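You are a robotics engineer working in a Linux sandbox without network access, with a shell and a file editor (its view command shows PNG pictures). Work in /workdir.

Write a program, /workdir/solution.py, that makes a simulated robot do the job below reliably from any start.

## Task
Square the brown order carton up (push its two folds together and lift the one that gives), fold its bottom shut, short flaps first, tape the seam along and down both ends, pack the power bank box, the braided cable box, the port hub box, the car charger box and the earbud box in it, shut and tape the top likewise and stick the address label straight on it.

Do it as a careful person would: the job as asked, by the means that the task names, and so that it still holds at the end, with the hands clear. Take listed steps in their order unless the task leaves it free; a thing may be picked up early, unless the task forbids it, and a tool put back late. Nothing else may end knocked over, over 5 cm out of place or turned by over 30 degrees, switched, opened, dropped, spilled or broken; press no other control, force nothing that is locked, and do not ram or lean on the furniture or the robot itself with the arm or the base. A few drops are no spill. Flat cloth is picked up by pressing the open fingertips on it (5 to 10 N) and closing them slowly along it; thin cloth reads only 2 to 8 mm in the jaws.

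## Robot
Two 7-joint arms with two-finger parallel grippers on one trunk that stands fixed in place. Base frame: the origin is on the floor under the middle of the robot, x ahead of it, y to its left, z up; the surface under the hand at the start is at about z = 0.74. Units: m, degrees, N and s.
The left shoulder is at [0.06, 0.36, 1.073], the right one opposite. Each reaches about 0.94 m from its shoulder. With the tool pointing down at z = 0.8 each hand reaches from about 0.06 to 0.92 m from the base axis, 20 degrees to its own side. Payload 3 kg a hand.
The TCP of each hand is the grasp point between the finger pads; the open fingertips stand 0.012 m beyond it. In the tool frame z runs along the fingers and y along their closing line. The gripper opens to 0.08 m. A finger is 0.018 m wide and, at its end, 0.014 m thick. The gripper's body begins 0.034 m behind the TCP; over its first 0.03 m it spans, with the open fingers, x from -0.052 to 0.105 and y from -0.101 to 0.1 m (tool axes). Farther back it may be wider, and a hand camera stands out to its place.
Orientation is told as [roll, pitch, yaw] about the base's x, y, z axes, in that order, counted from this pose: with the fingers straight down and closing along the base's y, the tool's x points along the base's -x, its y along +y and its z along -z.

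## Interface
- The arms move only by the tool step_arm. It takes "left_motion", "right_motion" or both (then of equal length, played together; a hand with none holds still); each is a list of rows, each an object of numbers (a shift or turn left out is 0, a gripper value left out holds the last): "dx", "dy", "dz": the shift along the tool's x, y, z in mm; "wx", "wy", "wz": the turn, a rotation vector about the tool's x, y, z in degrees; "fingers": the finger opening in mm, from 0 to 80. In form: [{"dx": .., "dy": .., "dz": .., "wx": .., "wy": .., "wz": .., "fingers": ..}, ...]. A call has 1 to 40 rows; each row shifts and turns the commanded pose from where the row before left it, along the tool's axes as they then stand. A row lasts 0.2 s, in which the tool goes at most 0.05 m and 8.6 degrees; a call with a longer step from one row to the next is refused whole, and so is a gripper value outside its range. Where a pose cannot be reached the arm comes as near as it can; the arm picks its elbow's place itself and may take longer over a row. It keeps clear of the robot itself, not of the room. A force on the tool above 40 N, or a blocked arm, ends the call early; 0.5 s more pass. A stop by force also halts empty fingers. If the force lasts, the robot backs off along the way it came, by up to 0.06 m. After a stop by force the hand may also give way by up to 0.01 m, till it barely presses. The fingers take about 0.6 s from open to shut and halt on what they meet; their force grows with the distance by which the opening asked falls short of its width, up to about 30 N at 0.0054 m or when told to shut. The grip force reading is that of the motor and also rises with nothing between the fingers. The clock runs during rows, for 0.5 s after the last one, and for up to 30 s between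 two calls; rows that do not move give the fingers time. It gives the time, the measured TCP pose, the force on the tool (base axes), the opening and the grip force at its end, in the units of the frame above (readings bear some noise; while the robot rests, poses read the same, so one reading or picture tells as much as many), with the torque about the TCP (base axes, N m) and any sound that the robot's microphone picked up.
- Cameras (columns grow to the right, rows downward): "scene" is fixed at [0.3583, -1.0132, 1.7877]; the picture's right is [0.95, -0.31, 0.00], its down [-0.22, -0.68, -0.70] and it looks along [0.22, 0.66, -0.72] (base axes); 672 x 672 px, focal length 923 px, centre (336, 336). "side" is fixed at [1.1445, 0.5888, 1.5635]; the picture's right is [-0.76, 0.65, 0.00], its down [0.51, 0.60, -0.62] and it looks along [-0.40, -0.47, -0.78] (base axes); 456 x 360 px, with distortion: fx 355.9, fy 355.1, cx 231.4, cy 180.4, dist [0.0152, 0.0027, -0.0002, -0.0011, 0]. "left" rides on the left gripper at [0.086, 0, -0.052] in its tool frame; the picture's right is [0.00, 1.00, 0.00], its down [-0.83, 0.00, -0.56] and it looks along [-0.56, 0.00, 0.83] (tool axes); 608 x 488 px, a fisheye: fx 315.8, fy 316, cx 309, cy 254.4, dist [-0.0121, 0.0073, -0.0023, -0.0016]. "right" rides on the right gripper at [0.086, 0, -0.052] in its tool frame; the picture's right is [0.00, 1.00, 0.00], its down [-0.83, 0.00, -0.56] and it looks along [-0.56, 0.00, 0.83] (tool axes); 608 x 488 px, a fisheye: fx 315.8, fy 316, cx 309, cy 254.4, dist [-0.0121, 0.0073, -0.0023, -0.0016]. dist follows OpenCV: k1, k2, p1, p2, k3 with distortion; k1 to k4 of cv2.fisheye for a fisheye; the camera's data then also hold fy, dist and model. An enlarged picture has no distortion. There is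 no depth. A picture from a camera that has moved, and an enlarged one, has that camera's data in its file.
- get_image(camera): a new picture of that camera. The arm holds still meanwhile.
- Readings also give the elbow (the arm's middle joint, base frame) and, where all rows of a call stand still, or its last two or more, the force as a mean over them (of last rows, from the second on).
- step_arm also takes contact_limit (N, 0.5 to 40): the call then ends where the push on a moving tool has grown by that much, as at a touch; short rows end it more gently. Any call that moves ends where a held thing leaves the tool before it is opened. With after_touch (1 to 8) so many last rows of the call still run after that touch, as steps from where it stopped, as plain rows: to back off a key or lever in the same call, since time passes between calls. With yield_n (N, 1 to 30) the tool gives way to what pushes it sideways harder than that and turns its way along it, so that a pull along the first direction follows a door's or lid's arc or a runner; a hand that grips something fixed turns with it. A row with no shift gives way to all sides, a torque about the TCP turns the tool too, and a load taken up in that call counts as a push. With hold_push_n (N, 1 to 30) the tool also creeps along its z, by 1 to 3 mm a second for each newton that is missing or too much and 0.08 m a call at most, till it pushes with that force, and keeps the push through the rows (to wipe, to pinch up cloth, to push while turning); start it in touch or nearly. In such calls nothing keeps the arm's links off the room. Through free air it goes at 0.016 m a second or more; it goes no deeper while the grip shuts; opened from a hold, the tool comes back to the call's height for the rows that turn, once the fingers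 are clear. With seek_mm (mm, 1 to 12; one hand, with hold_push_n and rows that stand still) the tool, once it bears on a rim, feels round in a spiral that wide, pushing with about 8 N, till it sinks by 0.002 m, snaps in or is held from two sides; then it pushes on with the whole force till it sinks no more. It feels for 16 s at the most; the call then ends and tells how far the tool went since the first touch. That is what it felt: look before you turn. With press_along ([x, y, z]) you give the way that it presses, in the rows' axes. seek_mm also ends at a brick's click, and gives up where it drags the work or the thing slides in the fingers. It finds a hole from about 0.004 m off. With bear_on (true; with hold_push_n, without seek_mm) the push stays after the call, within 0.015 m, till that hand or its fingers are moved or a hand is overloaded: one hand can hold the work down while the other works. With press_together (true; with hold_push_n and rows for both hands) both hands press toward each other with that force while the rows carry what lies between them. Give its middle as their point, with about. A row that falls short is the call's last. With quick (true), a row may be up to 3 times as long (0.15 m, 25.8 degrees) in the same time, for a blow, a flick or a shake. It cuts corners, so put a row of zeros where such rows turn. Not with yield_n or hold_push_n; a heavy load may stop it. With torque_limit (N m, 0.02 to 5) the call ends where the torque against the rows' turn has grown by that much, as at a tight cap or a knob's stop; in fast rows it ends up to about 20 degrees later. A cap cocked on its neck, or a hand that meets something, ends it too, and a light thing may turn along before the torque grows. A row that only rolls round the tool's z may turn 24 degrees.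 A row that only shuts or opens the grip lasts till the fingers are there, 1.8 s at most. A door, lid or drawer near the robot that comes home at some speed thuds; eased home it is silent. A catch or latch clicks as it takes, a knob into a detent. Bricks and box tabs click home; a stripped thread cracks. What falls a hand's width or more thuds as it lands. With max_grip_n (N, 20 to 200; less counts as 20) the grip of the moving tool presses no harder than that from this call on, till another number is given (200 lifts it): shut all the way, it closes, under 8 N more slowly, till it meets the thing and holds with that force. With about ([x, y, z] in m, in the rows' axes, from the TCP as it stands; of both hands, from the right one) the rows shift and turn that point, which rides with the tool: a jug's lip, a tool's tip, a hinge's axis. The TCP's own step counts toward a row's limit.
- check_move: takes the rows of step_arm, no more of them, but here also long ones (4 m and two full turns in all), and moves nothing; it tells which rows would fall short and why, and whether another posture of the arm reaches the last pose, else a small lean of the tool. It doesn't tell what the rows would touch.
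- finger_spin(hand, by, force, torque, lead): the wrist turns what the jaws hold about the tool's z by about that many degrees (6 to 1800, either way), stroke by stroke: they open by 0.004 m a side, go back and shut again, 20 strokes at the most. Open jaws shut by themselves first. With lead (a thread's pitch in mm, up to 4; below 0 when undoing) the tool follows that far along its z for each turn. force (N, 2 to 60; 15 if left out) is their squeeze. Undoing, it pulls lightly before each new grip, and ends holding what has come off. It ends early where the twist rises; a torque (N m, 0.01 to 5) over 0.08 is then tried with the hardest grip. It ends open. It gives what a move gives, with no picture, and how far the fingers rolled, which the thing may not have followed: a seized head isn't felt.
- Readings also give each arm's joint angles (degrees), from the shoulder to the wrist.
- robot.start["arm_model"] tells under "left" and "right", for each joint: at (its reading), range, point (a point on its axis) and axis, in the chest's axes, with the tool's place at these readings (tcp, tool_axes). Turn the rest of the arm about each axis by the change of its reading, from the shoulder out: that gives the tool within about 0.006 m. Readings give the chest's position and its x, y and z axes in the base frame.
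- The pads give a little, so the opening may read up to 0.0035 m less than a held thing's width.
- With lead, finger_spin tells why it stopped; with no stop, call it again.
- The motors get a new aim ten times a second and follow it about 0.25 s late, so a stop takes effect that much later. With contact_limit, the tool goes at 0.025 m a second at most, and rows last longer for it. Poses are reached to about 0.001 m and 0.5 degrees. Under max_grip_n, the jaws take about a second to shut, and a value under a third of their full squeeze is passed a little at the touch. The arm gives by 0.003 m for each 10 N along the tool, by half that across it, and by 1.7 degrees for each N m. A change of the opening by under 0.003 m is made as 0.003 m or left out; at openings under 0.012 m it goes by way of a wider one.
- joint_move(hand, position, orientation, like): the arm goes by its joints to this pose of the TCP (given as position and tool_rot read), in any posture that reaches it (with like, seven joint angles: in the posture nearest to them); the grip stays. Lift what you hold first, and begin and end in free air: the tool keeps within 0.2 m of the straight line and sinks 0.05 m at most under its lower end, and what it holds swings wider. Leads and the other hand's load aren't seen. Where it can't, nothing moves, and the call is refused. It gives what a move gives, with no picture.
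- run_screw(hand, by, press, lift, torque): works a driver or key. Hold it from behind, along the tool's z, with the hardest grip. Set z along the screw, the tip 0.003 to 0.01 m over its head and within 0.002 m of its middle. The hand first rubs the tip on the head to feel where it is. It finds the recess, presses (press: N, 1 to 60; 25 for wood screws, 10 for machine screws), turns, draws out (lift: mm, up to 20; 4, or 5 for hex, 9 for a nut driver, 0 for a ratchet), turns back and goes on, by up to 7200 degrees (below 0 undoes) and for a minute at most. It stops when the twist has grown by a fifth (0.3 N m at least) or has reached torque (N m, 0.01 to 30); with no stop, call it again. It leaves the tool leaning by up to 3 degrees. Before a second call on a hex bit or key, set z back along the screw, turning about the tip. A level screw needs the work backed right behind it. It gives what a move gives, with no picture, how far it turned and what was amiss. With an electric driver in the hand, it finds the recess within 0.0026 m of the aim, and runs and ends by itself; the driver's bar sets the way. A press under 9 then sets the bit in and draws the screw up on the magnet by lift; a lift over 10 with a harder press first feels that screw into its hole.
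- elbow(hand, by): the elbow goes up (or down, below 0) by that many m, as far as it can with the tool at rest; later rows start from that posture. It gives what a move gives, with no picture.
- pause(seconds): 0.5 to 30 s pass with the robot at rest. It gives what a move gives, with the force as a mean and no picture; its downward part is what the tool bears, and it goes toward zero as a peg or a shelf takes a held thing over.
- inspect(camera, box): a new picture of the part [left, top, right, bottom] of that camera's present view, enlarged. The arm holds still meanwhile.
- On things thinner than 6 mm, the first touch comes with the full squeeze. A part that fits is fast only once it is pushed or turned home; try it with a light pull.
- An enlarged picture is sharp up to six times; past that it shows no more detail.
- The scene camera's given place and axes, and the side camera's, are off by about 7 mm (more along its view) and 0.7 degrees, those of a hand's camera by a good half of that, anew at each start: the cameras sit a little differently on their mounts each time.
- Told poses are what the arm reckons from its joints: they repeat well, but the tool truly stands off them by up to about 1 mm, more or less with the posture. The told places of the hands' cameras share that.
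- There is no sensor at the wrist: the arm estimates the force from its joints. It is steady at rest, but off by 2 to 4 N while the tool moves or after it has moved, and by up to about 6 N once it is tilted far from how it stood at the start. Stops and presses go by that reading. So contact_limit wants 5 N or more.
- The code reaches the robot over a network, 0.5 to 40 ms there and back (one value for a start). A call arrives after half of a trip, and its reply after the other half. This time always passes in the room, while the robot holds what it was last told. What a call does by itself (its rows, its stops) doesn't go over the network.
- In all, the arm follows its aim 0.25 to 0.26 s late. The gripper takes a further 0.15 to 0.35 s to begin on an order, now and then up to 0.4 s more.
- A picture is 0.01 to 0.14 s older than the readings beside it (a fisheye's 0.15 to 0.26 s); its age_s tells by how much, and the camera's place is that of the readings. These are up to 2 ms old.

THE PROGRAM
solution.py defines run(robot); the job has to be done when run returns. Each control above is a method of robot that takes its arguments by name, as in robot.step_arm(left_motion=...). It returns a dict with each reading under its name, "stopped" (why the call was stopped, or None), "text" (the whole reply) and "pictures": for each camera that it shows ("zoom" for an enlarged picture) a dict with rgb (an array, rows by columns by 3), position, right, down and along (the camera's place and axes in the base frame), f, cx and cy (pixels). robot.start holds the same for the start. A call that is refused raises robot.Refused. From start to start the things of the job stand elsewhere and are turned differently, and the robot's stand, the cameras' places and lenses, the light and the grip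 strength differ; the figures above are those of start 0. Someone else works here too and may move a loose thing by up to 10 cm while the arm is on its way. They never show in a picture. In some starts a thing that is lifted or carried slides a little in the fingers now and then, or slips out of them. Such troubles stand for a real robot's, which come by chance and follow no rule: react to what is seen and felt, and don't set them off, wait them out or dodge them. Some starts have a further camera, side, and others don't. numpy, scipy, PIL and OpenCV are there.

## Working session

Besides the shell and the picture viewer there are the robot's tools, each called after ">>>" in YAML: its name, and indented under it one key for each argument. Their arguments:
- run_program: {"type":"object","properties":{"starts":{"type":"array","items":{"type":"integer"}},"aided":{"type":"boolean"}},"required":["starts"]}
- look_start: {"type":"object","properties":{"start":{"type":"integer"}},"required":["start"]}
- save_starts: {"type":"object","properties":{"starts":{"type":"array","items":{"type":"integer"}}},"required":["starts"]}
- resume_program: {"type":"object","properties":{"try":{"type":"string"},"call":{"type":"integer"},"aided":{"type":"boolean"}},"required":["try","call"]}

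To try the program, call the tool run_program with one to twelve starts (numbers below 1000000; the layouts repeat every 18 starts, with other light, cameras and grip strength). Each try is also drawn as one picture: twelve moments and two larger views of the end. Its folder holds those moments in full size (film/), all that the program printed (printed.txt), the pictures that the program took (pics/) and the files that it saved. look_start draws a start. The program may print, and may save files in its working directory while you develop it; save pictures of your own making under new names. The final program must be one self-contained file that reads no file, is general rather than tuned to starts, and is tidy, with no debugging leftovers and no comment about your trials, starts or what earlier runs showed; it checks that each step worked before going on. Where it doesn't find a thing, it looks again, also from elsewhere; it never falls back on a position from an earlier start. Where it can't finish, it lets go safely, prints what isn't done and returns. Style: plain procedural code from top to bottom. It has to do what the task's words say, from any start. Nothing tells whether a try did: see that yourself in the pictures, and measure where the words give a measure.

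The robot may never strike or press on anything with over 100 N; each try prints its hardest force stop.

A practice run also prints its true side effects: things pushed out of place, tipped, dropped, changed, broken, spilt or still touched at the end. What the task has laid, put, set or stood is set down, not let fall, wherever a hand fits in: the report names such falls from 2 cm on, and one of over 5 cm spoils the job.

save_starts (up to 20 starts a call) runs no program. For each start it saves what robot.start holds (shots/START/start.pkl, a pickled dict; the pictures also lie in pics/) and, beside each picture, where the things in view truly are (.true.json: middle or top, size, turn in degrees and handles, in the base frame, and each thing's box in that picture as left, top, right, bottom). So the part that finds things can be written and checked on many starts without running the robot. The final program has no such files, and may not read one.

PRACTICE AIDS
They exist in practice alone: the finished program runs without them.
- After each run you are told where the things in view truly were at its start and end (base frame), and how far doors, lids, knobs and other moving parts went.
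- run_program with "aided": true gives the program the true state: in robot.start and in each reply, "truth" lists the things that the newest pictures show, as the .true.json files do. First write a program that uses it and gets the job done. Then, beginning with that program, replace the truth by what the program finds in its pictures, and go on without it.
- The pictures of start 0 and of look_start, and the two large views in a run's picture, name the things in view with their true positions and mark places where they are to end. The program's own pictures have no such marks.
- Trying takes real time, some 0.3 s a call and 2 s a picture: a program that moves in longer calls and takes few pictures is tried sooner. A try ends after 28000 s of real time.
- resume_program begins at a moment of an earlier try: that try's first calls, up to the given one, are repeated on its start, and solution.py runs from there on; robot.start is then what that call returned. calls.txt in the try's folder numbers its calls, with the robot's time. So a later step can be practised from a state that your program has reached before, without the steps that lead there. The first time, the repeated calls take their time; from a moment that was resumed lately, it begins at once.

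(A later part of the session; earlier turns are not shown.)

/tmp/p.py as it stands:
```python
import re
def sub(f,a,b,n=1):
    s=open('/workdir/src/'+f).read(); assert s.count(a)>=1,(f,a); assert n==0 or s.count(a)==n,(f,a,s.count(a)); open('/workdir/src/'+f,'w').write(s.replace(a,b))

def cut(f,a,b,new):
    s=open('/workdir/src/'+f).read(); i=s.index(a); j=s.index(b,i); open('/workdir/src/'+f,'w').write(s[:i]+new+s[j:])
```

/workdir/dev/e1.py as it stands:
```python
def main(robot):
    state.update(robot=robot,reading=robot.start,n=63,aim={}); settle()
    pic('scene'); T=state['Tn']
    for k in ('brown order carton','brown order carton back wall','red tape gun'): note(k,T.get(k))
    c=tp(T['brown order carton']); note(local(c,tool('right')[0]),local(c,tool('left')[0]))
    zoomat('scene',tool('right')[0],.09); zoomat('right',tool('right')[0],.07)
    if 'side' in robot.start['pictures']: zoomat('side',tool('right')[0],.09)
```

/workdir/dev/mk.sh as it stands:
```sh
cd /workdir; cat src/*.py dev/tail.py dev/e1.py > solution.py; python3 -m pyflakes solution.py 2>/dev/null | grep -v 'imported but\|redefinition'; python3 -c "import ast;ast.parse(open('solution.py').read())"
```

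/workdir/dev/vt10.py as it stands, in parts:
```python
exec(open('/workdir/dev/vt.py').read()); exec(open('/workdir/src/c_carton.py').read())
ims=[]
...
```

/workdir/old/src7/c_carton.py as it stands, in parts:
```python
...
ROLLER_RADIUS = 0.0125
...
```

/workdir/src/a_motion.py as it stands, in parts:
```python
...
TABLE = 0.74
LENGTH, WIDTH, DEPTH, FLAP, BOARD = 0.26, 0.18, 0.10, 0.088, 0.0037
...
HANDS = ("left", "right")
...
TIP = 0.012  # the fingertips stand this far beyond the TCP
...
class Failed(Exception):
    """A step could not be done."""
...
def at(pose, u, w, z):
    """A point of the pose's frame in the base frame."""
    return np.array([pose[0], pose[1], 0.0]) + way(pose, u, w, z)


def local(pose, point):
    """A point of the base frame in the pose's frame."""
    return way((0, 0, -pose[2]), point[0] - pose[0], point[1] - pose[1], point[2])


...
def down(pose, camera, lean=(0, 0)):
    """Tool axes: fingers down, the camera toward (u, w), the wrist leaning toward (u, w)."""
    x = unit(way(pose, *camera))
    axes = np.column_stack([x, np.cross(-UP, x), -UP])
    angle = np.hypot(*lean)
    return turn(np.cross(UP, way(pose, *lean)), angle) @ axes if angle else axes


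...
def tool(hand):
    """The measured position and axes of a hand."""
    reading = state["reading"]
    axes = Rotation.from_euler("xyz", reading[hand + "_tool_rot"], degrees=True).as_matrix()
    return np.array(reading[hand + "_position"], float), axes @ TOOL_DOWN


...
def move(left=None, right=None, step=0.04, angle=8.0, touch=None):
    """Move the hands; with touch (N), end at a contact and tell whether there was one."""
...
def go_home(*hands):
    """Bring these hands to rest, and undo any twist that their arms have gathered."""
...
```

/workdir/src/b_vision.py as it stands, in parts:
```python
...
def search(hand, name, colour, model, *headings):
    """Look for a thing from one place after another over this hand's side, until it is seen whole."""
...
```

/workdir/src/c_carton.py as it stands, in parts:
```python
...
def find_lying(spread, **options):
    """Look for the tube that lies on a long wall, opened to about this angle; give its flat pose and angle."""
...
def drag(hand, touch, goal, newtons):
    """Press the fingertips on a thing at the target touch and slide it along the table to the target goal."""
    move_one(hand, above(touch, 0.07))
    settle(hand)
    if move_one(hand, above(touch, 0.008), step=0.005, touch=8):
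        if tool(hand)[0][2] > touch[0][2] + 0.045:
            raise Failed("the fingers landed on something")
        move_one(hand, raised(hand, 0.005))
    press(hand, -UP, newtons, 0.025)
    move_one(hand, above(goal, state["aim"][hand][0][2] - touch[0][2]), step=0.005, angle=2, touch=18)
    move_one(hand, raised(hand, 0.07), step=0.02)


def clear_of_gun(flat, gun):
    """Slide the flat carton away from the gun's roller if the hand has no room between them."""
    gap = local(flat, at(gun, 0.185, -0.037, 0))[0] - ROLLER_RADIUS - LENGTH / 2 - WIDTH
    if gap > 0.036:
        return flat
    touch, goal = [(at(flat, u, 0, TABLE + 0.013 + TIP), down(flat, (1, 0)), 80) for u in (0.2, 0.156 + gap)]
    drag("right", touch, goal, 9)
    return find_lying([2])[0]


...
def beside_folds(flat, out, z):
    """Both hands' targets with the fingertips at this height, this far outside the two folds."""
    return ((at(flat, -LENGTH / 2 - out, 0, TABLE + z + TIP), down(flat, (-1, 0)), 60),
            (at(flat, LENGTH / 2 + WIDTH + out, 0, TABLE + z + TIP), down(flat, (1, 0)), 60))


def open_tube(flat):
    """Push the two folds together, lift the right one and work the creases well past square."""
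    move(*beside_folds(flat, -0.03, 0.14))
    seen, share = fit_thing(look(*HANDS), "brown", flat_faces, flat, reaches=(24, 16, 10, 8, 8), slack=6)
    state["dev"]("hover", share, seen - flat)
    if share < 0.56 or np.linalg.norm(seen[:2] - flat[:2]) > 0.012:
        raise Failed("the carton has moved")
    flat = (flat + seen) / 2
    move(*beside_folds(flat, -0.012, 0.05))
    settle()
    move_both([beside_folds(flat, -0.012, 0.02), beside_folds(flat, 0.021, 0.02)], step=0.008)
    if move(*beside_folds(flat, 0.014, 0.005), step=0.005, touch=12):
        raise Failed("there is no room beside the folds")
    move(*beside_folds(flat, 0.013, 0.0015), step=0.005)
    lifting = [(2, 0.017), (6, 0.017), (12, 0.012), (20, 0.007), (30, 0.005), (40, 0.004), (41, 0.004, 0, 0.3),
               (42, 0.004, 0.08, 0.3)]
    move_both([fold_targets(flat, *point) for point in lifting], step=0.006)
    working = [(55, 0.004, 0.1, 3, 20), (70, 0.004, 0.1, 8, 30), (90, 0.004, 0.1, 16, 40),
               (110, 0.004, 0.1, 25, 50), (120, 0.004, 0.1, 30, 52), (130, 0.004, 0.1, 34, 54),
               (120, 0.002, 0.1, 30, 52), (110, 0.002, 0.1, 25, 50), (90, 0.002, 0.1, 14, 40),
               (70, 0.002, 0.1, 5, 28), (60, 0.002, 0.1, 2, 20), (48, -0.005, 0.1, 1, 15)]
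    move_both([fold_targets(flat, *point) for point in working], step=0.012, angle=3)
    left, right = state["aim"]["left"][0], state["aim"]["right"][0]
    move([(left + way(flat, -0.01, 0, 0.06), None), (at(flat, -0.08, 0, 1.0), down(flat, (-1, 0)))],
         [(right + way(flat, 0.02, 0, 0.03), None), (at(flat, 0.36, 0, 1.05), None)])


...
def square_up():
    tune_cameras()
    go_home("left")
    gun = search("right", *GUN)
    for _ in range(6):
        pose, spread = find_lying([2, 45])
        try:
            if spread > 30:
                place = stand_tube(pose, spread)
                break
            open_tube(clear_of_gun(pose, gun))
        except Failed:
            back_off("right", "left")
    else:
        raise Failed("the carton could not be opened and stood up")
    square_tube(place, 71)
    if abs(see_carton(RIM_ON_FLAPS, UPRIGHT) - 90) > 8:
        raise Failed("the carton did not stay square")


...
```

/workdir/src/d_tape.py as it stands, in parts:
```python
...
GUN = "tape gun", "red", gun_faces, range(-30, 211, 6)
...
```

```bash
cd /workdir && cat > /tmp/q.py <<'E'
exec(open('/tmp/p.py').read())
sub('c_carton.py','step=0.005, angle=2, touch=18)','step=0.005, angle=2, touch=3 * newtons)')
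sub('c_carton.py','''def clear_of_gun(flat, gun):
    """Slide the flat carton away from the gun's roller if the hand has no room between them."""
    gap = local(flat, at(gun, 0.185, -0.037, 0))[0] - ROLLER_RADIUS - LENGTH / 2 - WIDTH
    if gap > 0.036:
        return flat
    touch, goal = [(at(flat, u, 0, TABLE + 0.013 + TIP), down(flat, (1, 0)), 80) for u in (0.2, 0.156 + gap)]
    drag("right", touch, goal, 9)
    return find_lying([2])[0]
''','''def clear_of_gun(flat):
    """Slide the flat carton away from the gun's roller until the hand has room between them."""
    roller = at(search("right", *GUN), 0.185, -0.037, 0)
    for _ in range(3):
        gap = local(flat, roller)[0] - ROLLER_RADIUS - LENGTH / 2 - WIDTH
        if gap > 0.036:
            break
        touch, goal = [(at(flat, u, 0, TABLE + 0.013 + TIP), down(flat, (1, 0)), 80) for u in (0.2, 0.156 + gap)]
        drag("right", touch, goal, 9)
        flat, _ = find_lying([2])
    return flat
''')
sub('c_carton.py','''    if move(*beside_folds(flat, 0.014, 0.005), step=0.005, touch=12):
        raise Failed("there is no room beside the folds")
    move(*beside_folds(flat, 0.013, 0.0015), step=0.005)
''','''    if not move(*beside_folds(flat, 0.014, 0.005), step=0.005, touch=12):
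        move(*beside_folds(flat, 0.013, 0.0015), step=0.005)
    if max(tool(hand)[0][2] for hand in HANDS) > TABLE + TIP + 0.006:
        raise Failed("there is no room beside the folds")
''')
sub('c_carton.py','''    go_home("left")
    gun = search("right", *GUN)
    for _ in range(6):''','''    for _ in range(6):''')
sub('c_carton.py','clear_of_gun(pose, gun)','clear_of_gun(pose)')
E
python3 /tmp/q.py; grep -n "def search" -A32 src/b_vision.py; grep -h -E "open_tube:65[24]" runs/104_*/log.txt runs/098_*/log.txt | grep -o -E '\[ ?0\.[0-9]+ +-?0\.[0-9]+ +0\.[0-9]+ *\]' | awk '{print $NF}' | tr -d ']' | sort | uniq -c
```

```text
186:def search(hand, name, colour, model, *headings):
187-    """Look for a thing from one place after another over this hand's side, until it is seen whole."""
188-    glimpsed = None
189-    for place in OUTLOOKS:
190-        move_one(hand, outlook(hand, *place))
191-        views = look(hand)
192-        pose = locate(views, colour, model, *headings)
193-        if pose is not None and in_sight(views, model(pose)) > 0.9:
194-            return pose
195-        glimpsed = glimpsed if pose is None else pose
196-    if glimpsed is None:
197-        raise Failed("the %s was not found" % name)
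198-    return glimpsed
199-
200-
201-def close_in(hand, pose, hover, name, *thing):
202-    """Hover over a thing and look again, until it lies where the hand expects it; give its flat pose."""
203-    for _ in range(4):
204-        move_one(hand, hover(pose))
205-        seen = locate(look(hand), *thing)
206-        if seen is not None and np.linalg.norm(seen[:2] - pose[:2]) < 0.015:
207-            return seen
208-        pose = search(hand, name, *thing) if seen is None else seen
209-    raise Failed("the %s did not stay in its place" % name)
210-
211-
212-def prism(pose, corners, low, high):
213-    """The faces of an upright prism over corners (u, w) of a pose."""
214-    foot = np.array([at(pose, u, w, low) for u, w in corners])
215-    top = foot + (high - low) * UP
216-    return [top] + [np.array([foot[k - 1], foot[k], top[k], top[k - 1]]) for k in range(len(corners)) if high > low]
217-
218-
      1 
      2 0.752
      5 0.753
      3 0.754
      1 0.755
      2 0.756
      5 0.757
      2 0.758
      3 0.761
```

```bash
cd /workdir && printf 'def main(robot):\n    _run(robot); pic("scene")\n' > dev/e1.py && sh dev/mk.sh && python3 -c "import ast;ast.parse(open('solution.py').read())"
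```

```text
(no output)
```

>>> run_program:
  starts: [54,55,56,39,40,41,42,43,80,63,64,47]

```text
start 54: the program ran to its end; ended at 1184 s after 656 calls; force stops 0; side effects: none; picture: runs/110_start54/film.png
truly, at the start (base frame, m): brown order carton middle [0.676, 0.099, 0.742], turned -82.0 degrees; power bank box middle [0.847, 0.296, 0.758], turned -2.0 degrees; brown order carton inside top [0.632, 0.093, 0.833], turned -82.0 degrees; braided cable box middle [0.845, 0.41, 0.753], turned -23.0 degrees; port hub box middle [0.827, -0.249, 0.754], turned -11.0 degrees; car charger box middle [0.639, 0.381, 0.758], turned -18.0 degrees; earbud box middle [0.653, 0.289, 0.759], turned 13.0 degrees; address label middle [0.817, -0.425, 0.815], turned -60.0 degrees; brown order carton back bottom flap middle [0.605, -0.092, 0.752], turned to 0.0 degrees (shut 90.0, open 0.0); brown order carton right bottom flap middle [0.614, -0.132, 0.745], turned to -0.0 degrees (shut 90.0, open 0.0); brown order carton left bottom flap middle [0.579, 0.126, 0.749], turned to 0.0 degrees (shut 90.0, open 0.0); brown order carton left wall middle [0.671, 0.138, 0.749], turned to 2.0 degrees (shut 90.0, open 0.0); brown order carton back wall middle [0.7, -0.08, 0.752], turned to 178.0 degrees (shut 90.0, open 0.0); brown order carton right wall middle [0.706, -0.12, 0.745], turned to 2.0 degrees (shut 90.0, open 0.0); red tape gun middle [0.619, -0.4, 0.769], turned 93.0 degrees; brown order carton front bottom flap middle [0.581, 0.086, 0.742], turned to 0.0 degrees (shut 90.0, open 0.0)
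truly, at the end (base frame, m): brown order carton middle [0.627, -0.124, 0.792], turned 151.0 degrees; power bank box middle [0.58, -0.007, 0.765], turned 62.0 degrees; brown order carton inside top [0.672, -0.044, 0.748], turned 151.0 degrees; braided cable box middle [0.755, -0.105, 0.76], turned 62.0 degrees; port hub box middle [0.721, -0.061, 0.761], turned -118.0 degrees; car charger box middle [0.651, -0.043, 0.761], turned 62.0 degrees; earbud box middle [0.654, -0.045, 0.798], turned 61.0 degrees; address label middle [0.692, -0.007, 0.845], turned -120.0 degrees; brown order carton front top flap middle [0.65, -0.084, 0.843], turned to 90.0 degrees (shut 90.0, open 0.0); brown order carton left top flap middle [0.745, -0.086, 0.839], turned to 89.7 degrees (shut 90.0, open 0.0); red tape gun middle [0.614, -0.39, 0.769], turned 93.0 degrees; brown order carton right top flap middle [0.595, -0.001, 0.839], turned to 89.7 degrees (shut 90.0, open 0.0); brown order carton back top flap middle [0.691, -0.002, 0.843], turned to 90.0 degrees (shut 90.0, open 0.0); brown order carton left wall middle [0.786, -0.107, 0.792], turned to 88.7 degrees (shut 90.0, open 0.0); brown order carton back wall middle [0.713, 0.038, 0.792], turned to 91.3 degrees (shut 90.0, open 0.0)
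truly, parts that move: brown order carton back bottom flap turns from 90 (shut) to 0 (open) degrees: 0 at the start, -72.1 to 90.3 on the way, 90 at the end; brown order carton right bottom flap turns from 90 (shut) to 0 (open) degrees: -0 at the start, -0 to 100.1 on the way, 89.7 at the end; brown order carton left bottom flap turns from 90 (shut) to 0 (open) degrees: 0 at the start, 0 to 106 on the way, 89.7 at the end; brown order carton left wall turns from 90 (shut) to 0 (open) degrees: 2 at the start, 2 to 131.6 on the way, 88.7 at the end; brown order carton back wall turns from 90 (shut) to 0 (open) degrees: 178 at the start, 48.4 to 178 on the way, 91.3 at the end; brown order carton right wall turns from 90 (shut) to 0 (open) degrees: 2 at the start, 2 to 131.6 on the way, 88.7 at the end; brown order carton front bottom flap turns from 90 (shut) to 0 (open) degrees: 0 at the start, -72 to 90.3 on the way, 90 at the end; brown order carton left top flap turns from 90 (shut) to 0 (open) degrees: 0 at the start, -29.2 to 99.3 on the way, 89.7 at the end
The carton is packed, taped and labelled.

start 55: the program ran to its end; ended at 1188 s after 671 calls; force stops 0; side effects: none; picture: runs/110_start55/film.png
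truly, at the start (base frame, m): brown order carton middle [0.66, 0.108, 0.742], turned -90.0 degrees; power bank box middle [0.841, 0.274, 0.758], turned -4.0 degrees; brown order carton inside top [0.615, 0.107, 0.833], turned -90.0 degrees; braided cable box middle [0.861, 0.403, 0.753], turned 12.0 degrees; port hub box middle [0.882, -0.192, 0.754], turned 2.0 degrees; car charger box middle [0.604, 0.369, 0.758], turned -12.0 degrees; earbud box middle [0.694, 0.288, 0.759], turned -1.0 degrees; address label middle [0.868, -0.394, 0.815], turned -105.0 degrees; red tape gun middle [0.625, -0.444, 0.769], turned 96.0 degrees
truly, at the end (base frame, m): brown order carton middle [0.632, -0.124, 0.792], turned 150.0 degrees; power bank box middle [0.584, -0.004, 0.765], turned 63.0 degrees; brown order carton inside top [0.678, -0.044, 0.748], turned 150.0 degrees; braided cable box middle [0.757, -0.108, 0.76], turned 60.0 degrees; port hub box middle [0.721, -0.068, 0.761], turned -120.0 degrees; car charger box middle [0.655, -0.043, 0.761], turned 62.0 degrees; earbud box middle [0.656, -0.045, 0.798], turned 62.0 degrees; address label middle [0.7, -0.005, 0.845], turned -120.0 degrees; brown order carton front top flap middle [0.655, -0.084, 0.843], turned to 90.0 degrees (shut 90.0, open 0.0); brown order carton left top flap middle [0.75, -0.087, 0.839], turned to 89.7 degrees (shut 90.0, open 0.0); red tape gun middle [0.621, -0.442, 0.769], turned 96.0 degrees; brown order carton right top flap middle [0.602, 0.002, 0.839], turned to 89.7 degrees (shut 90.0, open 0.0); brown order carton back top flap middle [0.696, -0.001, 0.843], turned to 90.0 degrees (shut 90.0, open 0.0); brown order carton left wall middle [0.79, -0.108, 0.792], turned to 88.1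 degrees (shut 90.0, open 0.0)
truly, parts that move: brown order carton left wall turns from 90 (shut) to 0 (open) degrees: 2 at the start, 2 to 132 on the way, 88.1 at the end; brown order carton left bottom flap turns from 90 (shut) to 0 (open) degrees: 0 at the start, 0 to 103.7 on the way, 89.7 at the end; brown order carton right wall turns from 90 (shut) to 0 (open) degrees: 2 at the start, 2 to 132 on the way, 88.1 at the end; brown order carton back wall turns from 90 (shut) to 0 (open) degrees: 178 at the start, 48 to 178 on the way, 91.9 at the end; brown order carton left top flap turns from 90 (shut) to 0 (open) degrees: 0 at the start, -31.9 to 96.7 on the way, 89.7 at the end; brown order carton right bottom flap turns from 90 (shut) to 0 (open) degrees: -0 at the start, -0.2 to 99.5 on the way, 89.7 at the end; brown order carton back bottom flap turns from 90 (shut) to 0 (open) degrees: 0 at the start, -71.5 to 90.3 on the way, 90 at the end; brown order carton right top flap turns from 90 (shut) to 0 (open) degrees: -0 at the start, -71.4 to 99.2 on the way, 89.7 at the end
The carton is packed, taped and labelled.

start 56: the program ran to its end; ended at 1229 s after 694 calls; force stops 0; side effects: none; picture: runs/110_start56/film.png
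truly, at the start (base frame, m): brown order carton middle [0.707, 0.053, 0.742], turned -83.0 degrees; power bank box middle [0.861, 0.281, 0.758], turned 3.0 degrees; brown order carton inside top [0.663, 0.047, 0.833], turned -83.0 degrees; braided cable box middle [0.85, 0.413, 0.753], turned -32.0 degrees; port hub box middle [0.905, -0.258, 0.754], turned 9.0 degrees; car charger box middle [0.661, 0.368, 0.758], turned -11.0 degrees; earbud box middle [0.63, 0.263, 0.759], turned 26.0 degrees; address label middle [0.899, -0.394, 0.815], turned -120.0 degrees; brown order carton back bottom flap middle [0.634, -0.138, 0.752], turned to 0.0 degrees (shut 90.0, open 0.0); brown order carton right bottom flap middle [0.643, -0.177, 0.745], turned to -0.0 degrees (shut 90.0, open 0.0); brown order carton back wall middle [0.73, -0.125, 0.752], turned to 178.0 degrees (shut 90.0, open 0.0); brown order carton right wall middle [0.735, -0.165, 0.745], turned to 2.0 degrees (shut 90.0, open 0.0); brown order carton front bottom flap middle [0.611, 0.041, 0.742], turned to 0.0 degrees (shut 90.0, open 0.0); brown order carton back top flap middle [0.825, -0.113, 0.752], turned to 0.0 degrees (shut 90.0, open 0.0); brown order carton right top flap middle [0.826, -0.154, 0.745], turned to -0.0 degrees (shut 90.0, open 0.0); brown order carton left bottom flap middle [0.61, 0.081, 0.749], turned to 0.0 degrees (shut 90.0, open 0.0)
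truly, at the end (base frame, m): brown order carton middle [0.628, -0.127, 0.792], turned 150.0 degrees; power bank box middle [0.581, -0.007, 0.765], turned 62.0 degrees; brown order carton inside top [0.674, -0.047, 0.748], turned 150.0 degrees; braided cable box middle [0.756, -0.108, 0.76], turned 61.0 degrees; port hub box middle [0.716, -0.075, 0.761], turned -119.0 degrees; car charger box middle [0.652, -0.045, 0.761], turned 61.0 degrees; earbud box middle [0.656, -0.05, 0.798], turned 61.0 degrees; address label middle [0.703, -0.011, 0.845], turned -120.0 degrees; brown order carton front top flap middle [0.651, -0.087, 0.843], turned to 90.0 degrees (shut 90.0, open 0.0); brown order carton left top flap middle [0.746, -0.09, 0.839], turned to 89.7 degrees (shut 90.0, open 0.0); red tape gun middle [0.621, -0.414, 0.769], turned 90.0 degrees; brown order carton right top flap middle [0.597, -0.002, 0.839], turned to 89.7 degrees (shut 90.0, open 0.0); brown order carton back top flap middle [0.692, -0.004, 0.843], turned to 90.0 degrees (shut 90.0, open 0.0); brown order carton left wall middle [0.786, -0.111, 0.792], turned to 88.3 degrees (shut 90.0, open 0.0)
truly, parts that move: brown order carton back bottom flap turns from 90 (shut) to 0 (open) degrees: 0 at the start, -71.1 to 90.3 on the way, 90 at the end; brown order carton right bottom flap turns from 90 (shut) to 0 (open) degrees: -0 at the start, -0 to 99.7 on the way, 89.7 at the end; brown order carton back wall turns from 90 (shut) to 0 (open) degrees: 178 at the start, 47.7 to 178 on the way, 91.7 at the end; brown order carton right wall turns from 90 (shut) to 0 (open) degrees: 2 at the start, 2 to 132.3 on the way, 88.3 at the end; brown order carton front bottom flap turns from 90 (shut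) to 0 (open) degrees: 0 at the start, -71.3 to 90.3 on the way, 90 at the end; brown order carton back top flap turns from 90 (shut) to 0 (open) degrees: 0 at the start, -70.1 to 90.3 on the way, 90 at the end; brown order carton right top flap turns from 90 (shut) to 0 (open) degrees: -0 at the start, -73.2 to 100.4 on the way, 89.7 at the end; brown order carton left bottom flap turns from 90 (shut) to 0 (open) degrees: 0 at the start, 0 to 104.2 on the way, 89.7 at the end
The carton is packed, taped and labelled.

start 39: the program ran to its end; ended at 1512 s after 877 calls; force stops 1, the hardest at 40 N; side effects: car charger box was let fall 3 cm into its place; picture: runs/110_start39/film.png
truly, at the start (base frame, m): brown order carton middle [0.696, 0.085, 0.742], turned -87.0 degrees; power bank box middle [0.819, 0.278, 0.758], turned -3.0 degrees; brown order carton inside top [0.651, 0.083, 0.833], turned -87.0 degrees; braided cable box middle [0.884, 0.402, 0.753], turned 11.0 degrees; port hub box middle [0.779, -0.251, 0.754], turned -1.0 degrees; car charger box middle [0.679, 0.394, 0.758], turned -25.0 degrees; earbud box middle [0.647, 0.268, 0.759], turned 9.0 degrees; address label middle [0.784, -0.434, 0.815], turned -105.0 degrees; brown order carton back bottom flap middle [0.609, -0.099, 0.752], turned to 0.0 degrees (shut 90.0, open 0.0); brown order carton right bottom flap middle [0.614, -0.139, 0.745], turned to -0.0 degrees (shut 90.0, open 0.0); brown order carton left bottom flap middle [0.602, 0.121, 0.749], turned to 0.0 degrees (shut 90.0, open 0.0); brown order carton back wall middle [0.705, -0.094, 0.752], turned to 178.0 degrees (shut 90.0, open 0.0); brown order carton front bottom flap middle [0.6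, 0.081, 0.742], turned to 0.0 degrees (shut 90.0, open 0.0); brown order carton left wall middle [0.694, 0.125, 0.749], turned to 2.0 degrees (shut 90.0, open 0.0); brown order carton back top flap middle [0.801, -0.09, 0.752], turned to 0.0 degrees (shut 90.0, open 0.0); red tape gun middle [0.635, -0.422, 0.769], turned 90.0 degrees
truly, at the end (base frame, m): brown order carton middle [0.644, -0.121, 0.792], turned 155.0 degrees; power bank box middle [0.588, -0.009, 0.765], turned 65.0 degrees; brown order carton inside top [0.683, -0.038, 0.748], turned 155.0 degrees; braided cable box middle [0.768, -0.092, 0.76], turned 64.0 degrees; port hub box middle [0.709, -0.04, 0.769], turned 66.0 degrees; car charger box middle [0.661, -0.039, 0.761], turned 66.0 degrees; earbud box middle [0.659, -0.043, 0.806], turned 66.0 degrees; address label middle [0.703, 0.005, 0.845], turned -115.0 degrees; brown order carton front top flap middle [0.664, -0.079, 0.843], turned to 90.0 degrees (shut 90.0, open 0.0); brown order carton left top flap middle [0.759, -0.074, 0.839], turned to 89.7 degrees (shut 90.0, open 0.0); red tape gun middle [0.634, -0.424, 0.769], turned 90.0 degrees; brown order carton right top flap middle [0.604, 0.001, 0.839], turned to 89.7 degrees (shut 90.0, open 0.0); brown order carton back top flap middle [0.699, 0.006, 0.843], turned to 90.0 degrees (shut 90.0, open 0.0); brown order carton back wall middle [0.718, 0.047, 0.792], turned to 91.3 degrees (shut 90.0, open 0.0); brown order carton left wall middle [0.801, -0.092, 0.792], turned to 88.6 degrees (shut 90.0, open 0.0)
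truly, parts that move: brown order carton back bottom flap turns from 90 (shut) to 0 (open) degrees: 0 at the start, -71.5 to 90.3 on the way, 90 at the end; brown order carton right bottom flap turns from 90 (shut) to 0 (open) degrees: -0 at the start, -1.2 to 101.2 on the way, 89.7 at the end; brown order carton left bottom flap turns from 90 (shut) to 0 (open) degrees: 0 at the start, 0 to 105 on the way, 89.7 at the end; brown order carton back wall turns from 90 (shut) to 0 (open) degrees: 178 at the start, 48.8 to 178 on the way, 91.3 at the end; brown order carton front bottom flap turns from 90 (shut) to 0 (open) degrees: 0 at the start, -71.4 to 90.3 on the way, 90 at the end; brown order carton left wall turns from 90 (shut) to 0 (open) degrees: 2 at the start, 2 to 131.2 on the way, 88.6 at the end; brown order carton back top flap turns from 90 (shut) to 0 (open) degrees: 0 at the start, -70 to 90.3 on the way, 90 at the end; brown order carton left top flap turns from 90 (shut) to 0 (open) degrees: 0 at the start, -31.1 to 97.1 on the way, 89.7 at the end
The carton is packed, taped and labelled.

start 40: the program ran to its end; ended at 1171 s after 643 calls; force stops 0; side effects: none; picture: runs/110_start40/film.png
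truly, at the start (base frame, m): brown order carton middle [0.686, 0.094, 0.742], turned -92.0 degrees; power bank box middle [0.823, 0.29, 0.758], turned -7.0 degrees; brown order carton inside top [0.641, 0.096, 0.833], turned -92.0 degrees; braided cable box middle [0.847, 0.417, 0.753], turned 11.0 degrees; port hub box middle [0.813, -0.274, 0.754], turned -25.0 degrees; car charger box middle [0.679, 0.41, 0.758], turned 27.0 degrees; earbud box middle [0.69, 0.284, 0.759], turned -3.0 degrees; address label middle [0.886, -0.409, 0.815], turned -81.0 degrees; brown order carton back bottom flap middle [0.584, -0.083, 0.752], turned to 0.0 degrees (shut 90.0, open 0.0); brown order carton right bottom flap middle [0.587, -0.123, 0.745], turned to -0.0 degrees (shut 90.0, open 0.0); brown order carton back wall middle [0.681, -0.086, 0.752], turned to 178.0 degrees (shut 90.0, open 0.0); brown order carton right wall middle [0.679, -0.126, 0.745], turned to 2.0 degrees (shut 90.0, open 0.0); brown order carton front bottom flap middle [0.59, 0.097, 0.742], turned to 0.0 degrees (shut 90.0, open 0.0); brown order carton left bottom flap middle [0.595, 0.137, 0.749], turned to 0.0 degrees (shut 90.0, open 0.0); brown order carton back top flap middle [0.777, -0.088, 0.752], turned to 0.0 degrees (shut 90.0, open 0.0); brown order carton right top flap middle [0.772, -0.128, 0.745], turned to -0.0 degrees (shut 90.0, open 0.0)
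truly, at the end (base frame, m): brown order carton middle [0.63, -0.124, 0.792], turned 150.0 degrees; power bank box middle [0.582, -0.006, 0.765], turned 61.0 degrees; brown order carton inside top [0.675, -0.044, 0.748], turned 150.0 degrees; braided cable box middle [0.753, -0.107, 0.76], turned 59.0 degrees; port hub box middle [0.721, -0.059, 0.761], turned -119.0 degrees; car charger box middle [0.653, -0.044, 0.763], turned 61.0 degrees; earbud box middle [0.66, -0.046, 0.8], turned 61.0 degrees; address label middle [0.687, 0.0, 0.845], turned -120.0 degrees; brown order carton front top flap middle [0.652, -0.084, 0.843], turned to 90.0 degrees (shut 90.0, open 0.0); brown order carton left top flap middle [0.747, -0.086, 0.839], turned to 89.7 degrees (shut 90.0, open 0.0); red tape gun middle [0.64, -0.432, 0.769], turned 82.0 degrees; brown order carton right top flap middle [0.598, 0.0, 0.839], turned to 89.7 degrees (shut 90.0, open 0.0); brown order carton back top flap middle [0.694, -0.002, 0.843], turned to 90.0 degrees (shut 90.0, open 0.0); brown order carton left wall middle [0.788, -0.108, 0.792], turned to 88.5 degrees (shut 90.0, open 0.0)
truly, parts that move: brown order carton back bottom flap turns from 90 (shut) to 0 (open) degrees: 0 at the start, -71.5 to 90.3 on the way, 90 at the end; brown order carton right bottom flap turns from 90 (shut) to 0 (open) degrees: -0 at the start, -0 to 100.3 on the way, 89.7 at the end; brown order carton back wall turns from 90 (shut) to 0 (open) degrees: 178 at the start, 48.8 to 178 on the way, 91.5 at the end; brown order carton right wall turns from 90 (shut) to 0 (open) degrees: 2 at the start, 2 to 131.2 on the way, 88.5 at the end; brown order carton front bottom flap turns from 90 (shut) to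 0 (open) degrees: 0 at the start, -71.7 to 90.3 on the way, 90 at the end; brown order carton left bottom flap turns from 90 (shut) to 0 (open) degrees: 0 at the start, 0 to 102.5 on the way, 89.7 at the end; brown order carton back top flap turns from 90 (shut) to 0 (open) degrees: 0 at the start, -70 to 90.3 on the way, 90 at the end; brown order carton right top flap turns from 90 (shut) to 0 (open) degrees: -0 at the start, -72.4 to 100.1 on the way, 89.7 at the end
The carton is packed, taped and labelled.

start 41: the program ran to its end; ended at 1222 s after 680 calls; force stops 0; side effects: none; picture: runs/110_start41/film.png
truly, at the start (base frame, m): power bank box middle [0.814, 0.293, 0.758], turned 0.0 degrees; brown order carton inside top [0.682, 0.104, 0.833], turned -93.0 degrees; braided cable box middle [0.829, 0.404, 0.753], turned 1.0 degrees; port hub box middle [0.921, -0.281, 0.754], turned 7.0 degrees; car charger box middle [0.677, 0.381, 0.758], turned -25.0 degrees; earbud box middle [0.659, 0.285, 0.759], turned -2.0 degrees; address label middle [0.856, -0.417, 0.815], turned -123.0 degrees; brown order carton left bottom flap middle [0.636, 0.146, 0.749], turned to 0.0 degrees (shut 90.0, open 0.0); brown order carton front bottom flap middle [0.63, 0.106, 0.742], turned to 0.0 degrees (shut 90.0, open 0.0); brown order carton left wall middle [0.728, 0.142, 0.749], turned to 2.0 degrees (shut 90.0, open 0.0); red tape gun middle [0.625, -0.395, 0.769], turned 90.0 degrees; brown order carton left top flap middle [0.82, 0.138, 0.749], turned to 0.0 degrees (shut 90.0, open 0.0); brown order carton front top flap middle [0.822, 0.097, 0.742], turned to 0.0 degrees (shut 90.0, open 0.0)
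truly, at the end (base frame, m): brown order carton middle [0.632, -0.122, 0.792], turned 150.0 degrees; power bank box middle [0.586, -0.004, 0.765], turned 62.0 degrees; brown order carton inside top [0.678, -0.043, 0.748], turned 150.0 degrees; braided cable box middle [0.761, -0.104, 0.76], turned 62.0 degrees; port hub box middle [0.723, -0.066, 0.761], turned -118.0 degrees; car charger box middle [0.656, -0.044, 0.761], turned 61.0 degrees; earbud box middle [0.66, -0.045, 0.798], turned 60.0 degrees; address label middle [0.68, 0.007, 0.845], turned -120.0 degrees; brown order carton front top flap middle [0.655, -0.083, 0.843], turned to 90.0 degrees (shut 90.0, open 0.0); brown order carton left top flap middle [0.749, -0.086, 0.839], turned to 89.7 degrees (shut 90.0, open 0.0); red tape gun middle [0.626, -0.389, 0.769], turned 92.0 degrees; brown order carton right top flap middle [0.602, 0.003, 0.839], turned to 89.7 degrees (shut 90.0, open 0.0); brown order carton back top flap middle [0.696, 0.0, 0.843], turned to 90.0 degrees (shut 90.0, open 0.0); brown order carton left wall middle [0.79, -0.107, 0.792], turned to 88.0 degrees (shut 90.0, open 0.0); brown order carton back wall middle [0.719, 0.04, 0.792], turned to 92.0 degrees (shut 90.0, open 0.0)
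truly, parts that move: brown order carton left bottom flap turns from 90 (shut) to 0 (open) degrees: 0 at the start, 0 to 102.9 on the way, 89.7 at the end; brown order carton front bottom flap turns from 90 (shut) to 0 (open) degrees: 0 at the start, -71.7 to 90.3 on the way, 90 at the end; brown order carton left wall turns from 90 (shut) to 0 (open) degrees: 2 at the start, 2 to 132 on the way, 88 at the end; brown order carton left top flap turns from 90 (shut) to 0 (open) degrees: 0 at the start, -30.4 to 101.6 on the way, 89.7 at the end; brown order carton front top flap turns from 90 (shut) to 0 (open) degrees: 0 at the start, -70.9 to 90.3 on the way, 90 at the end; brown order carton right bottom flap turns from 90 (shut) to 0 (open) degrees: -0 at the start, -0.7 to 101.1 on the way, 89.7 at the end; brown order carton right wall turns from 90 (shut) to 0 (open) degrees: 2 at the start, 2 to 132 on the way, 88 at the end; brown order carton back wall turns from 90 (shut) to 0 (open) degrees: 178 at the start, 48 to 178 on the way, 92 at the end
The carton is packed, taped and labelled.

start 42: the program ran to its end; ended at 1283 s after 737 calls; force stops 0; side effects: none; picture: runs/110_start42/film.png
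truly, at the start (base frame, m): brown order carton middle [0.693, 0.073, 0.742], turned -85.0 degrees; power bank box middle [0.859, 0.284, 0.758], turned -10.0 degrees; brown order carton inside top [0.649, 0.07, 0.833], turned -85.0 degrees; braided cable box middle [0.838, 0.4, 0.753], turned 21.0 degrees; port hub box middle [0.92, -0.217, 0.754], turned 22.0 degrees; car charger box middle [0.667, 0.351, 0.758], turned -6.0 degrees; earbud box middle [0.637, 0.266, 0.759], turned 8.0 degrees; address label middle [0.799, -0.39, 0.815], turned -97.0 degrees; brown order carton back bottom flap middle [0.611, -0.113, 0.752], turned to 0.0 degrees (shut 90.0, open 0.0); brown order carton right bottom flap middle [0.618, -0.153, 0.745], turned to -0.0 degrees (shut 90.0, open 0.0); brown order carton back wall middle [0.707, -0.106, 0.752], turned to 178.0 degrees (shut 90.0, open 0.0); brown order carton right wall middle [0.711, -0.146, 0.745], turned to 2.0 degrees (shut 90.0, open 0.0); brown order carton front bottom flap middle [0.597, 0.066, 0.742], turned to 0.0 degrees (shut 90.0, open 0.0); red tape gun middle [0.626, -0.417, 0.769], turned 93.0 degrees; brown order carton left bottom flap middle [0.598, 0.106, 0.749], turned to 0.0 degrees (shut 90.0, open 0.0); brown order carton back top flap middle [0.803, -0.098, 0.752], turned to 0.0 degrees (shut 90.0, open 0.0)
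truly, at the end (base frame, m): brown order carton middle [0.629, -0.123, 0.792], turned 151.0 degrees; power bank box middle [0.583, 0.002, 0.765], turned 61.0 degrees; brown order carton inside top [0.674, -0.043, 0.748], turned 151.0 degrees; braided cable box middle [0.755, -0.101, 0.76], turned 61.0 degrees; port hub box middle [0.716, -0.066, 0.761], turned -119.0 degrees; car charger box middle [0.653, -0.039, 0.761], turned 62.0 degrees; earbud box middle [0.656, -0.043, 0.798], turned 61.0 degrees; address label middle [0.693, -0.005, 0.845], turned -120.0 degrees; brown order carton front top flap middle [0.651, -0.083, 0.843], turned to 90.0 degrees (shut 90.0, open 0.0); brown order carton left top flap middle [0.746, -0.085, 0.839], turned to 89.7 degrees (shut 90.0, open 0.0); red tape gun middle [0.622, -0.417, 0.769], turned 94.0 degrees; brown order carton right top flap middle [0.596, 0.001, 0.839], turned to 89.7 degrees (shut 90.0, open 0.0); brown order carton back top flap middle [0.691, 0.0, 0.843], turned to 90.0 degrees (shut 90.0, open 0.0); brown order carton left wall middle [0.786, -0.105, 0.792], turned to 88.0 degrees (shut 90.0, open 0.0); brown order carton back wall middle [0.713, 0.04, 0.792], turned to 92.0 degrees (shut 90.0, open 0.0)
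truly, parts that move: brown order carton back bottom flap turns from 90 (shut) to 0 (open) degrees: 0 at the start, -71.4 to 90.3 on the way, 90 at the end; brown order carton right bottom flap turns from 90 (shut) to 0 (open) degrees: -0 at the start, -0 to 99.9 on the way, 89.7 at the end; brown order carton back wall turns from 90 (shut) to 0 (open) degrees: 178 at the start, 48.2 to 178 on the way, 92 at the end; brown order carton right wall turns from 90 (shut) to 0 (open) degrees: 2 at the start, 2 to 131.8 on the way, 88 at the end; brown order carton front bottom flap turns from 90 (shut) to 0 (open) degrees: 0 at the start, -71.7 to 90.3 on the way, 90 at the end; brown order carton left bottom flap turns from 90 (shut) to 0 (open) degrees: 0 at the start, 0 to 102.1 on the way, 89.7 at the end; brown order carton back top flap turns from 90 (shut) to 0 (open) degrees: 0 at the start, -70.3 to 90.3 on the way, 90 at the end; brown order carton left wall turns from 90 (shut) to 0 (open) degrees: 2 at the start, 2 to 131.8 on the way, 88 at the end
The carton is packed, taped and labelled.

start 43: the program ran to its end; ended at 1245 s after 696 calls; force stops 0; side effects: none; picture: runs/110_start43/film.png
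truly, at the start (base frame, m): brown order carton middle [0.689, 0.075, 0.742], turned -79.0 degrees; power bank box middle [0.816, 0.277, 0.758], turned -7.0 degrees; brown order carton inside top [0.646, 0.066, 0.833], turned -79.0 degrees; braided cable box middle [0.851, 0.396, 0.753], turned -12.0 degrees; port hub box middle [0.799, -0.305, 0.754], turned 9.0 degrees; car charger box middle [0.655, 0.408, 0.758], turned -2.0 degrees; earbud box middle [0.69, 0.272, 0.759], turned -2.0 degrees; address label middle [0.937, -0.423, 0.815], turned -88.0 degrees; brown order carton back bottom flap middle [0.629, -0.12, 0.752], turned to 0.0 degrees (shut 90.0, open 0.0); brown order carton back wall middle [0.724, -0.102, 0.752], turned to 178.0 degrees (shut 90.0, open 0.0); red tape gun middle [0.649, -0.419, 0.769], turned 86.0 degrees; brown order carton back top flap middle [0.819, -0.083, 0.752], turned to 0.0 degrees (shut 90.0, open 0.0); brown order carton left bottom flap middle [0.591, 0.097, 0.749], turned to 0.0 degrees (shut 90.0, open 0.0); brown order carton front bottom flap middle [0.595, 0.056, 0.742], turned to 0.0 degrees (shut 90.0, open 0.0); brown order carton left wall middle [0.682, 0.114, 0.749], turned to 2.0 degrees (shut 90.0, open 0.0)
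truly, at the end (base frame, m): brown order carton middle [0.63, -0.124, 0.792], turned 150.0 degrees; power bank box middle [0.581, -0.004, 0.765], turned 61.0 degrees; brown order carton inside top [0.676, -0.045, 0.748], turned 150.0 degrees; braided cable box middle [0.758, -0.108, 0.76], turned 62.0 degrees; port hub box middle [0.725, -0.059, 0.761], turned -117.0 degrees; car charger box middle [0.653, -0.046, 0.761], turned 60.0 degrees; earbud box middle [0.657, -0.045, 0.798], turned 60.0 degrees; address label middle [0.692, -0.003, 0.845], turned -120.0 degrees; brown order carton front top flap middle [0.653, -0.085, 0.843], turned to 90.0 degrees (shut 90.0, open 0.0); brown order carton left top flap middle [0.747, -0.088, 0.839], turned to 89.7 degrees (shut 90.0, open 0.0); red tape gun middle [0.646, -0.416, 0.769], turned 88.0 degrees; brown order carton right top flap middle [0.6, 0.002, 0.839], turned to 89.7 degrees (shut 90.0, open 0.0); brown order carton back top flap middle [0.694, -0.002, 0.843], turned to 90.0 degrees (shut 90.0, open 0.0); brown order carton left wall middle [0.788, -0.11, 0.792], turned to 87.9 degrees (shut 90.0, open 0.0)
truly, parts that move: brown order carton back bottom flap turns from 90 (shut) to 0 (open) degrees: 0 at the start, -70.8 to 90.3 on the way, 90 at the end; brown order carton back wall turns from 90 (shut) to 0 (open) degrees: 178 at the start, 48.6 to 178 on the way, 92.1 at the end; brown order carton back top flap turns from 90 (shut) to 0 (open) degrees: 0 at the start, -69.7 to 90.3 on the way, 90 at the end; brown order carton left bottom flap turns from 90 (shut) to 0 (open) degrees: 0 at the start, 0 to 103.7 on the way, 89.7 at the end; brown order carton front bottom flap turns from 90 (shut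) to 0 (open) degrees: 0 at the start, -72.9 to 90.3 on the way, 90 at the end; brown order carton left wall turns from 90 (shut) to 0 (open) degrees: 2 at the start, 2 to 131.4 on the way, 87.9 at the end; brown order carton right bottom flap turns from 90 (shut) to 0 (open) degrees: -0 at the start, -1.9 to 101 on the way, 89.7 at the end; brown order carton left top flap turns from 90 (shut) to 0 (open) degrees: 0 at the start, -30.4 to 100 on the way, 89.7 at the end
The carton is packed, taped and labelled.

start 80: the program ran to its end; ended at 1169 s after 659 calls; force stops 0; side effects: none; picture: runs/110_start80/film.png
truly, at the start (base frame, m): brown order carton middle [0.679, 0.08, 0.742], turned -76.0 degrees; power bank box middle [0.834, 0.283, 0.758], turned 12.0 degrees; brown order carton inside top [0.636, 0.07, 0.833], turned -76.0 degrees; braided cable box middle [0.854, 0.412, 0.753], turned -3.0 degrees; port hub box middle [0.806, -0.29, 0.754], turned -18.0 degrees; car charger box middle [0.673, 0.396, 0.758], turned 6.0 degrees; earbud box middle [0.65, 0.287, 0.759], turned -28.0 degrees; address label middle [0.929, -0.37, 0.815], turned -106.0 degrees; red tape gun middle [0.652, -0.403, 0.769], turned 97.0 degrees; brown order carton left bottom flap middle [0.58, 0.098, 0.749], turned to 0.0 degrees (shut 90.0, open 0.0); brown order carton right bottom flap middle [0.642, -0.155, 0.745], turned to -0.0 degrees (shut 90.0, open 0.0); brown order carton back bottom flap middle [0.628, -0.117, 0.752], turned to 0.0 degrees (shut 90.0, open 0.0); brown order carton left wall middle [0.67, 0.119, 0.749], turned to 2.0 degrees (shut 90.0, open 0.0); brown order carton right wall middle [0.731, -0.134, 0.745],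 turned to 2.0 degrees (shut 90.0, open 0.0); brown order carton back wall middle [0.722, -0.094, 0.752], turned to 178.0 degrees (shut 90.0, open 0.0); brown order carton front bottom flap middle [0.586, 0.058, 0.742], turned to 0.0 degrees (shut 90.0, open 0.0)
truly, at the end (base frame, m): brown order carton middle [0.631, -0.119, 0.792], turned 150.0 degrees; power bank box middle [0.586, 0.0, 0.765], turned 60.0 degrees; braided cable box middle [0.761, -0.1, 0.76], turned 62.0 degrees; port hub box middle [0.727, -0.055, 0.761], turned -118.0 degrees; car charger box middle [0.655, -0.041, 0.761], turned 61.0 degrees; earbud box middle [0.66, -0.042, 0.798], turned 59.0 degrees; address label middle [0.7, 0.001, 0.845], turned -120.0 degrees; brown order carton front top flap middle [0.654, -0.08, 0.843], turned to 90.0 degrees (shut 90.0, open 0.0); brown order carton left top flap middle [0.749, -0.083, 0.839], turned to 89.7 degrees (shut 90.0, open 0.0); red tape gun middle [0.653, -0.404, 0.769], turned 98.0 degrees; brown order carton right top flap middle [0.601, 0.007, 0.839], turned to 89.7 degrees (shut 90.0, open 0.0); brown order carton back top flap middle [0.696, 0.003, 0.843], turned to 90.0 degrees (shut 90.0, open 0.0); brown order carton left wall middle [0.789, -0.105, 0.792], turned to 87.9 degrees (shut 90.0, open 0.0); brown order carton back wall middle [0.719, 0.042, 0.792], turned to 92.1 degrees (shut 90.0, open 0.0)
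truly, parts that move: brown order carton left bottom flap turns from 90 (shut) to 0 (open) degrees: 0 at the start, 0 to 102.2 on the way, 89.7 at the end; brown order carton right bottom flap turns from 90 (shut) to 0 (open) degrees: -0 at the start, -1.4 to 99.1 on the way, 89.7 at the end; brown order carton back bottom flap turns from 90 (shut) to 0 (open) degrees: 0 at the start, -70.3 to 90.3 on the way, 90 at the end; brown order carton left wall turns from 90 (shut) to 0 (open) degrees: 2 at the start, 2 to 132.6 on the way, 87.9 at the end; brown order carton right wall turns from 90 (shut) to 0 (open) degrees: 2 at the start, 2 to 132.6 on the way, 87.9 at the end; brown order carton back wall turns from 90 (shut) to 0 (open) degrees: 178 at the start, 47.4 to 178 on the way, 92.1 at the end; brown order carton front bottom flap turns from 90 (shut) to 0 (open) degrees: 0 at the start, -71.4 to 90.3 on the way, 90 at the end; brown order carton left top flap turns from 90 (shut) to 0 (open) degrees: 0 at the start, -28.7 to 100 on the way, 89.7 at the end
The carton is packed, taped and labelled.

start 63: the program ran to its end; ended at 1185 s after 665 calls; force stops 0; side effects: none; picture: runs/110_start63/film.png
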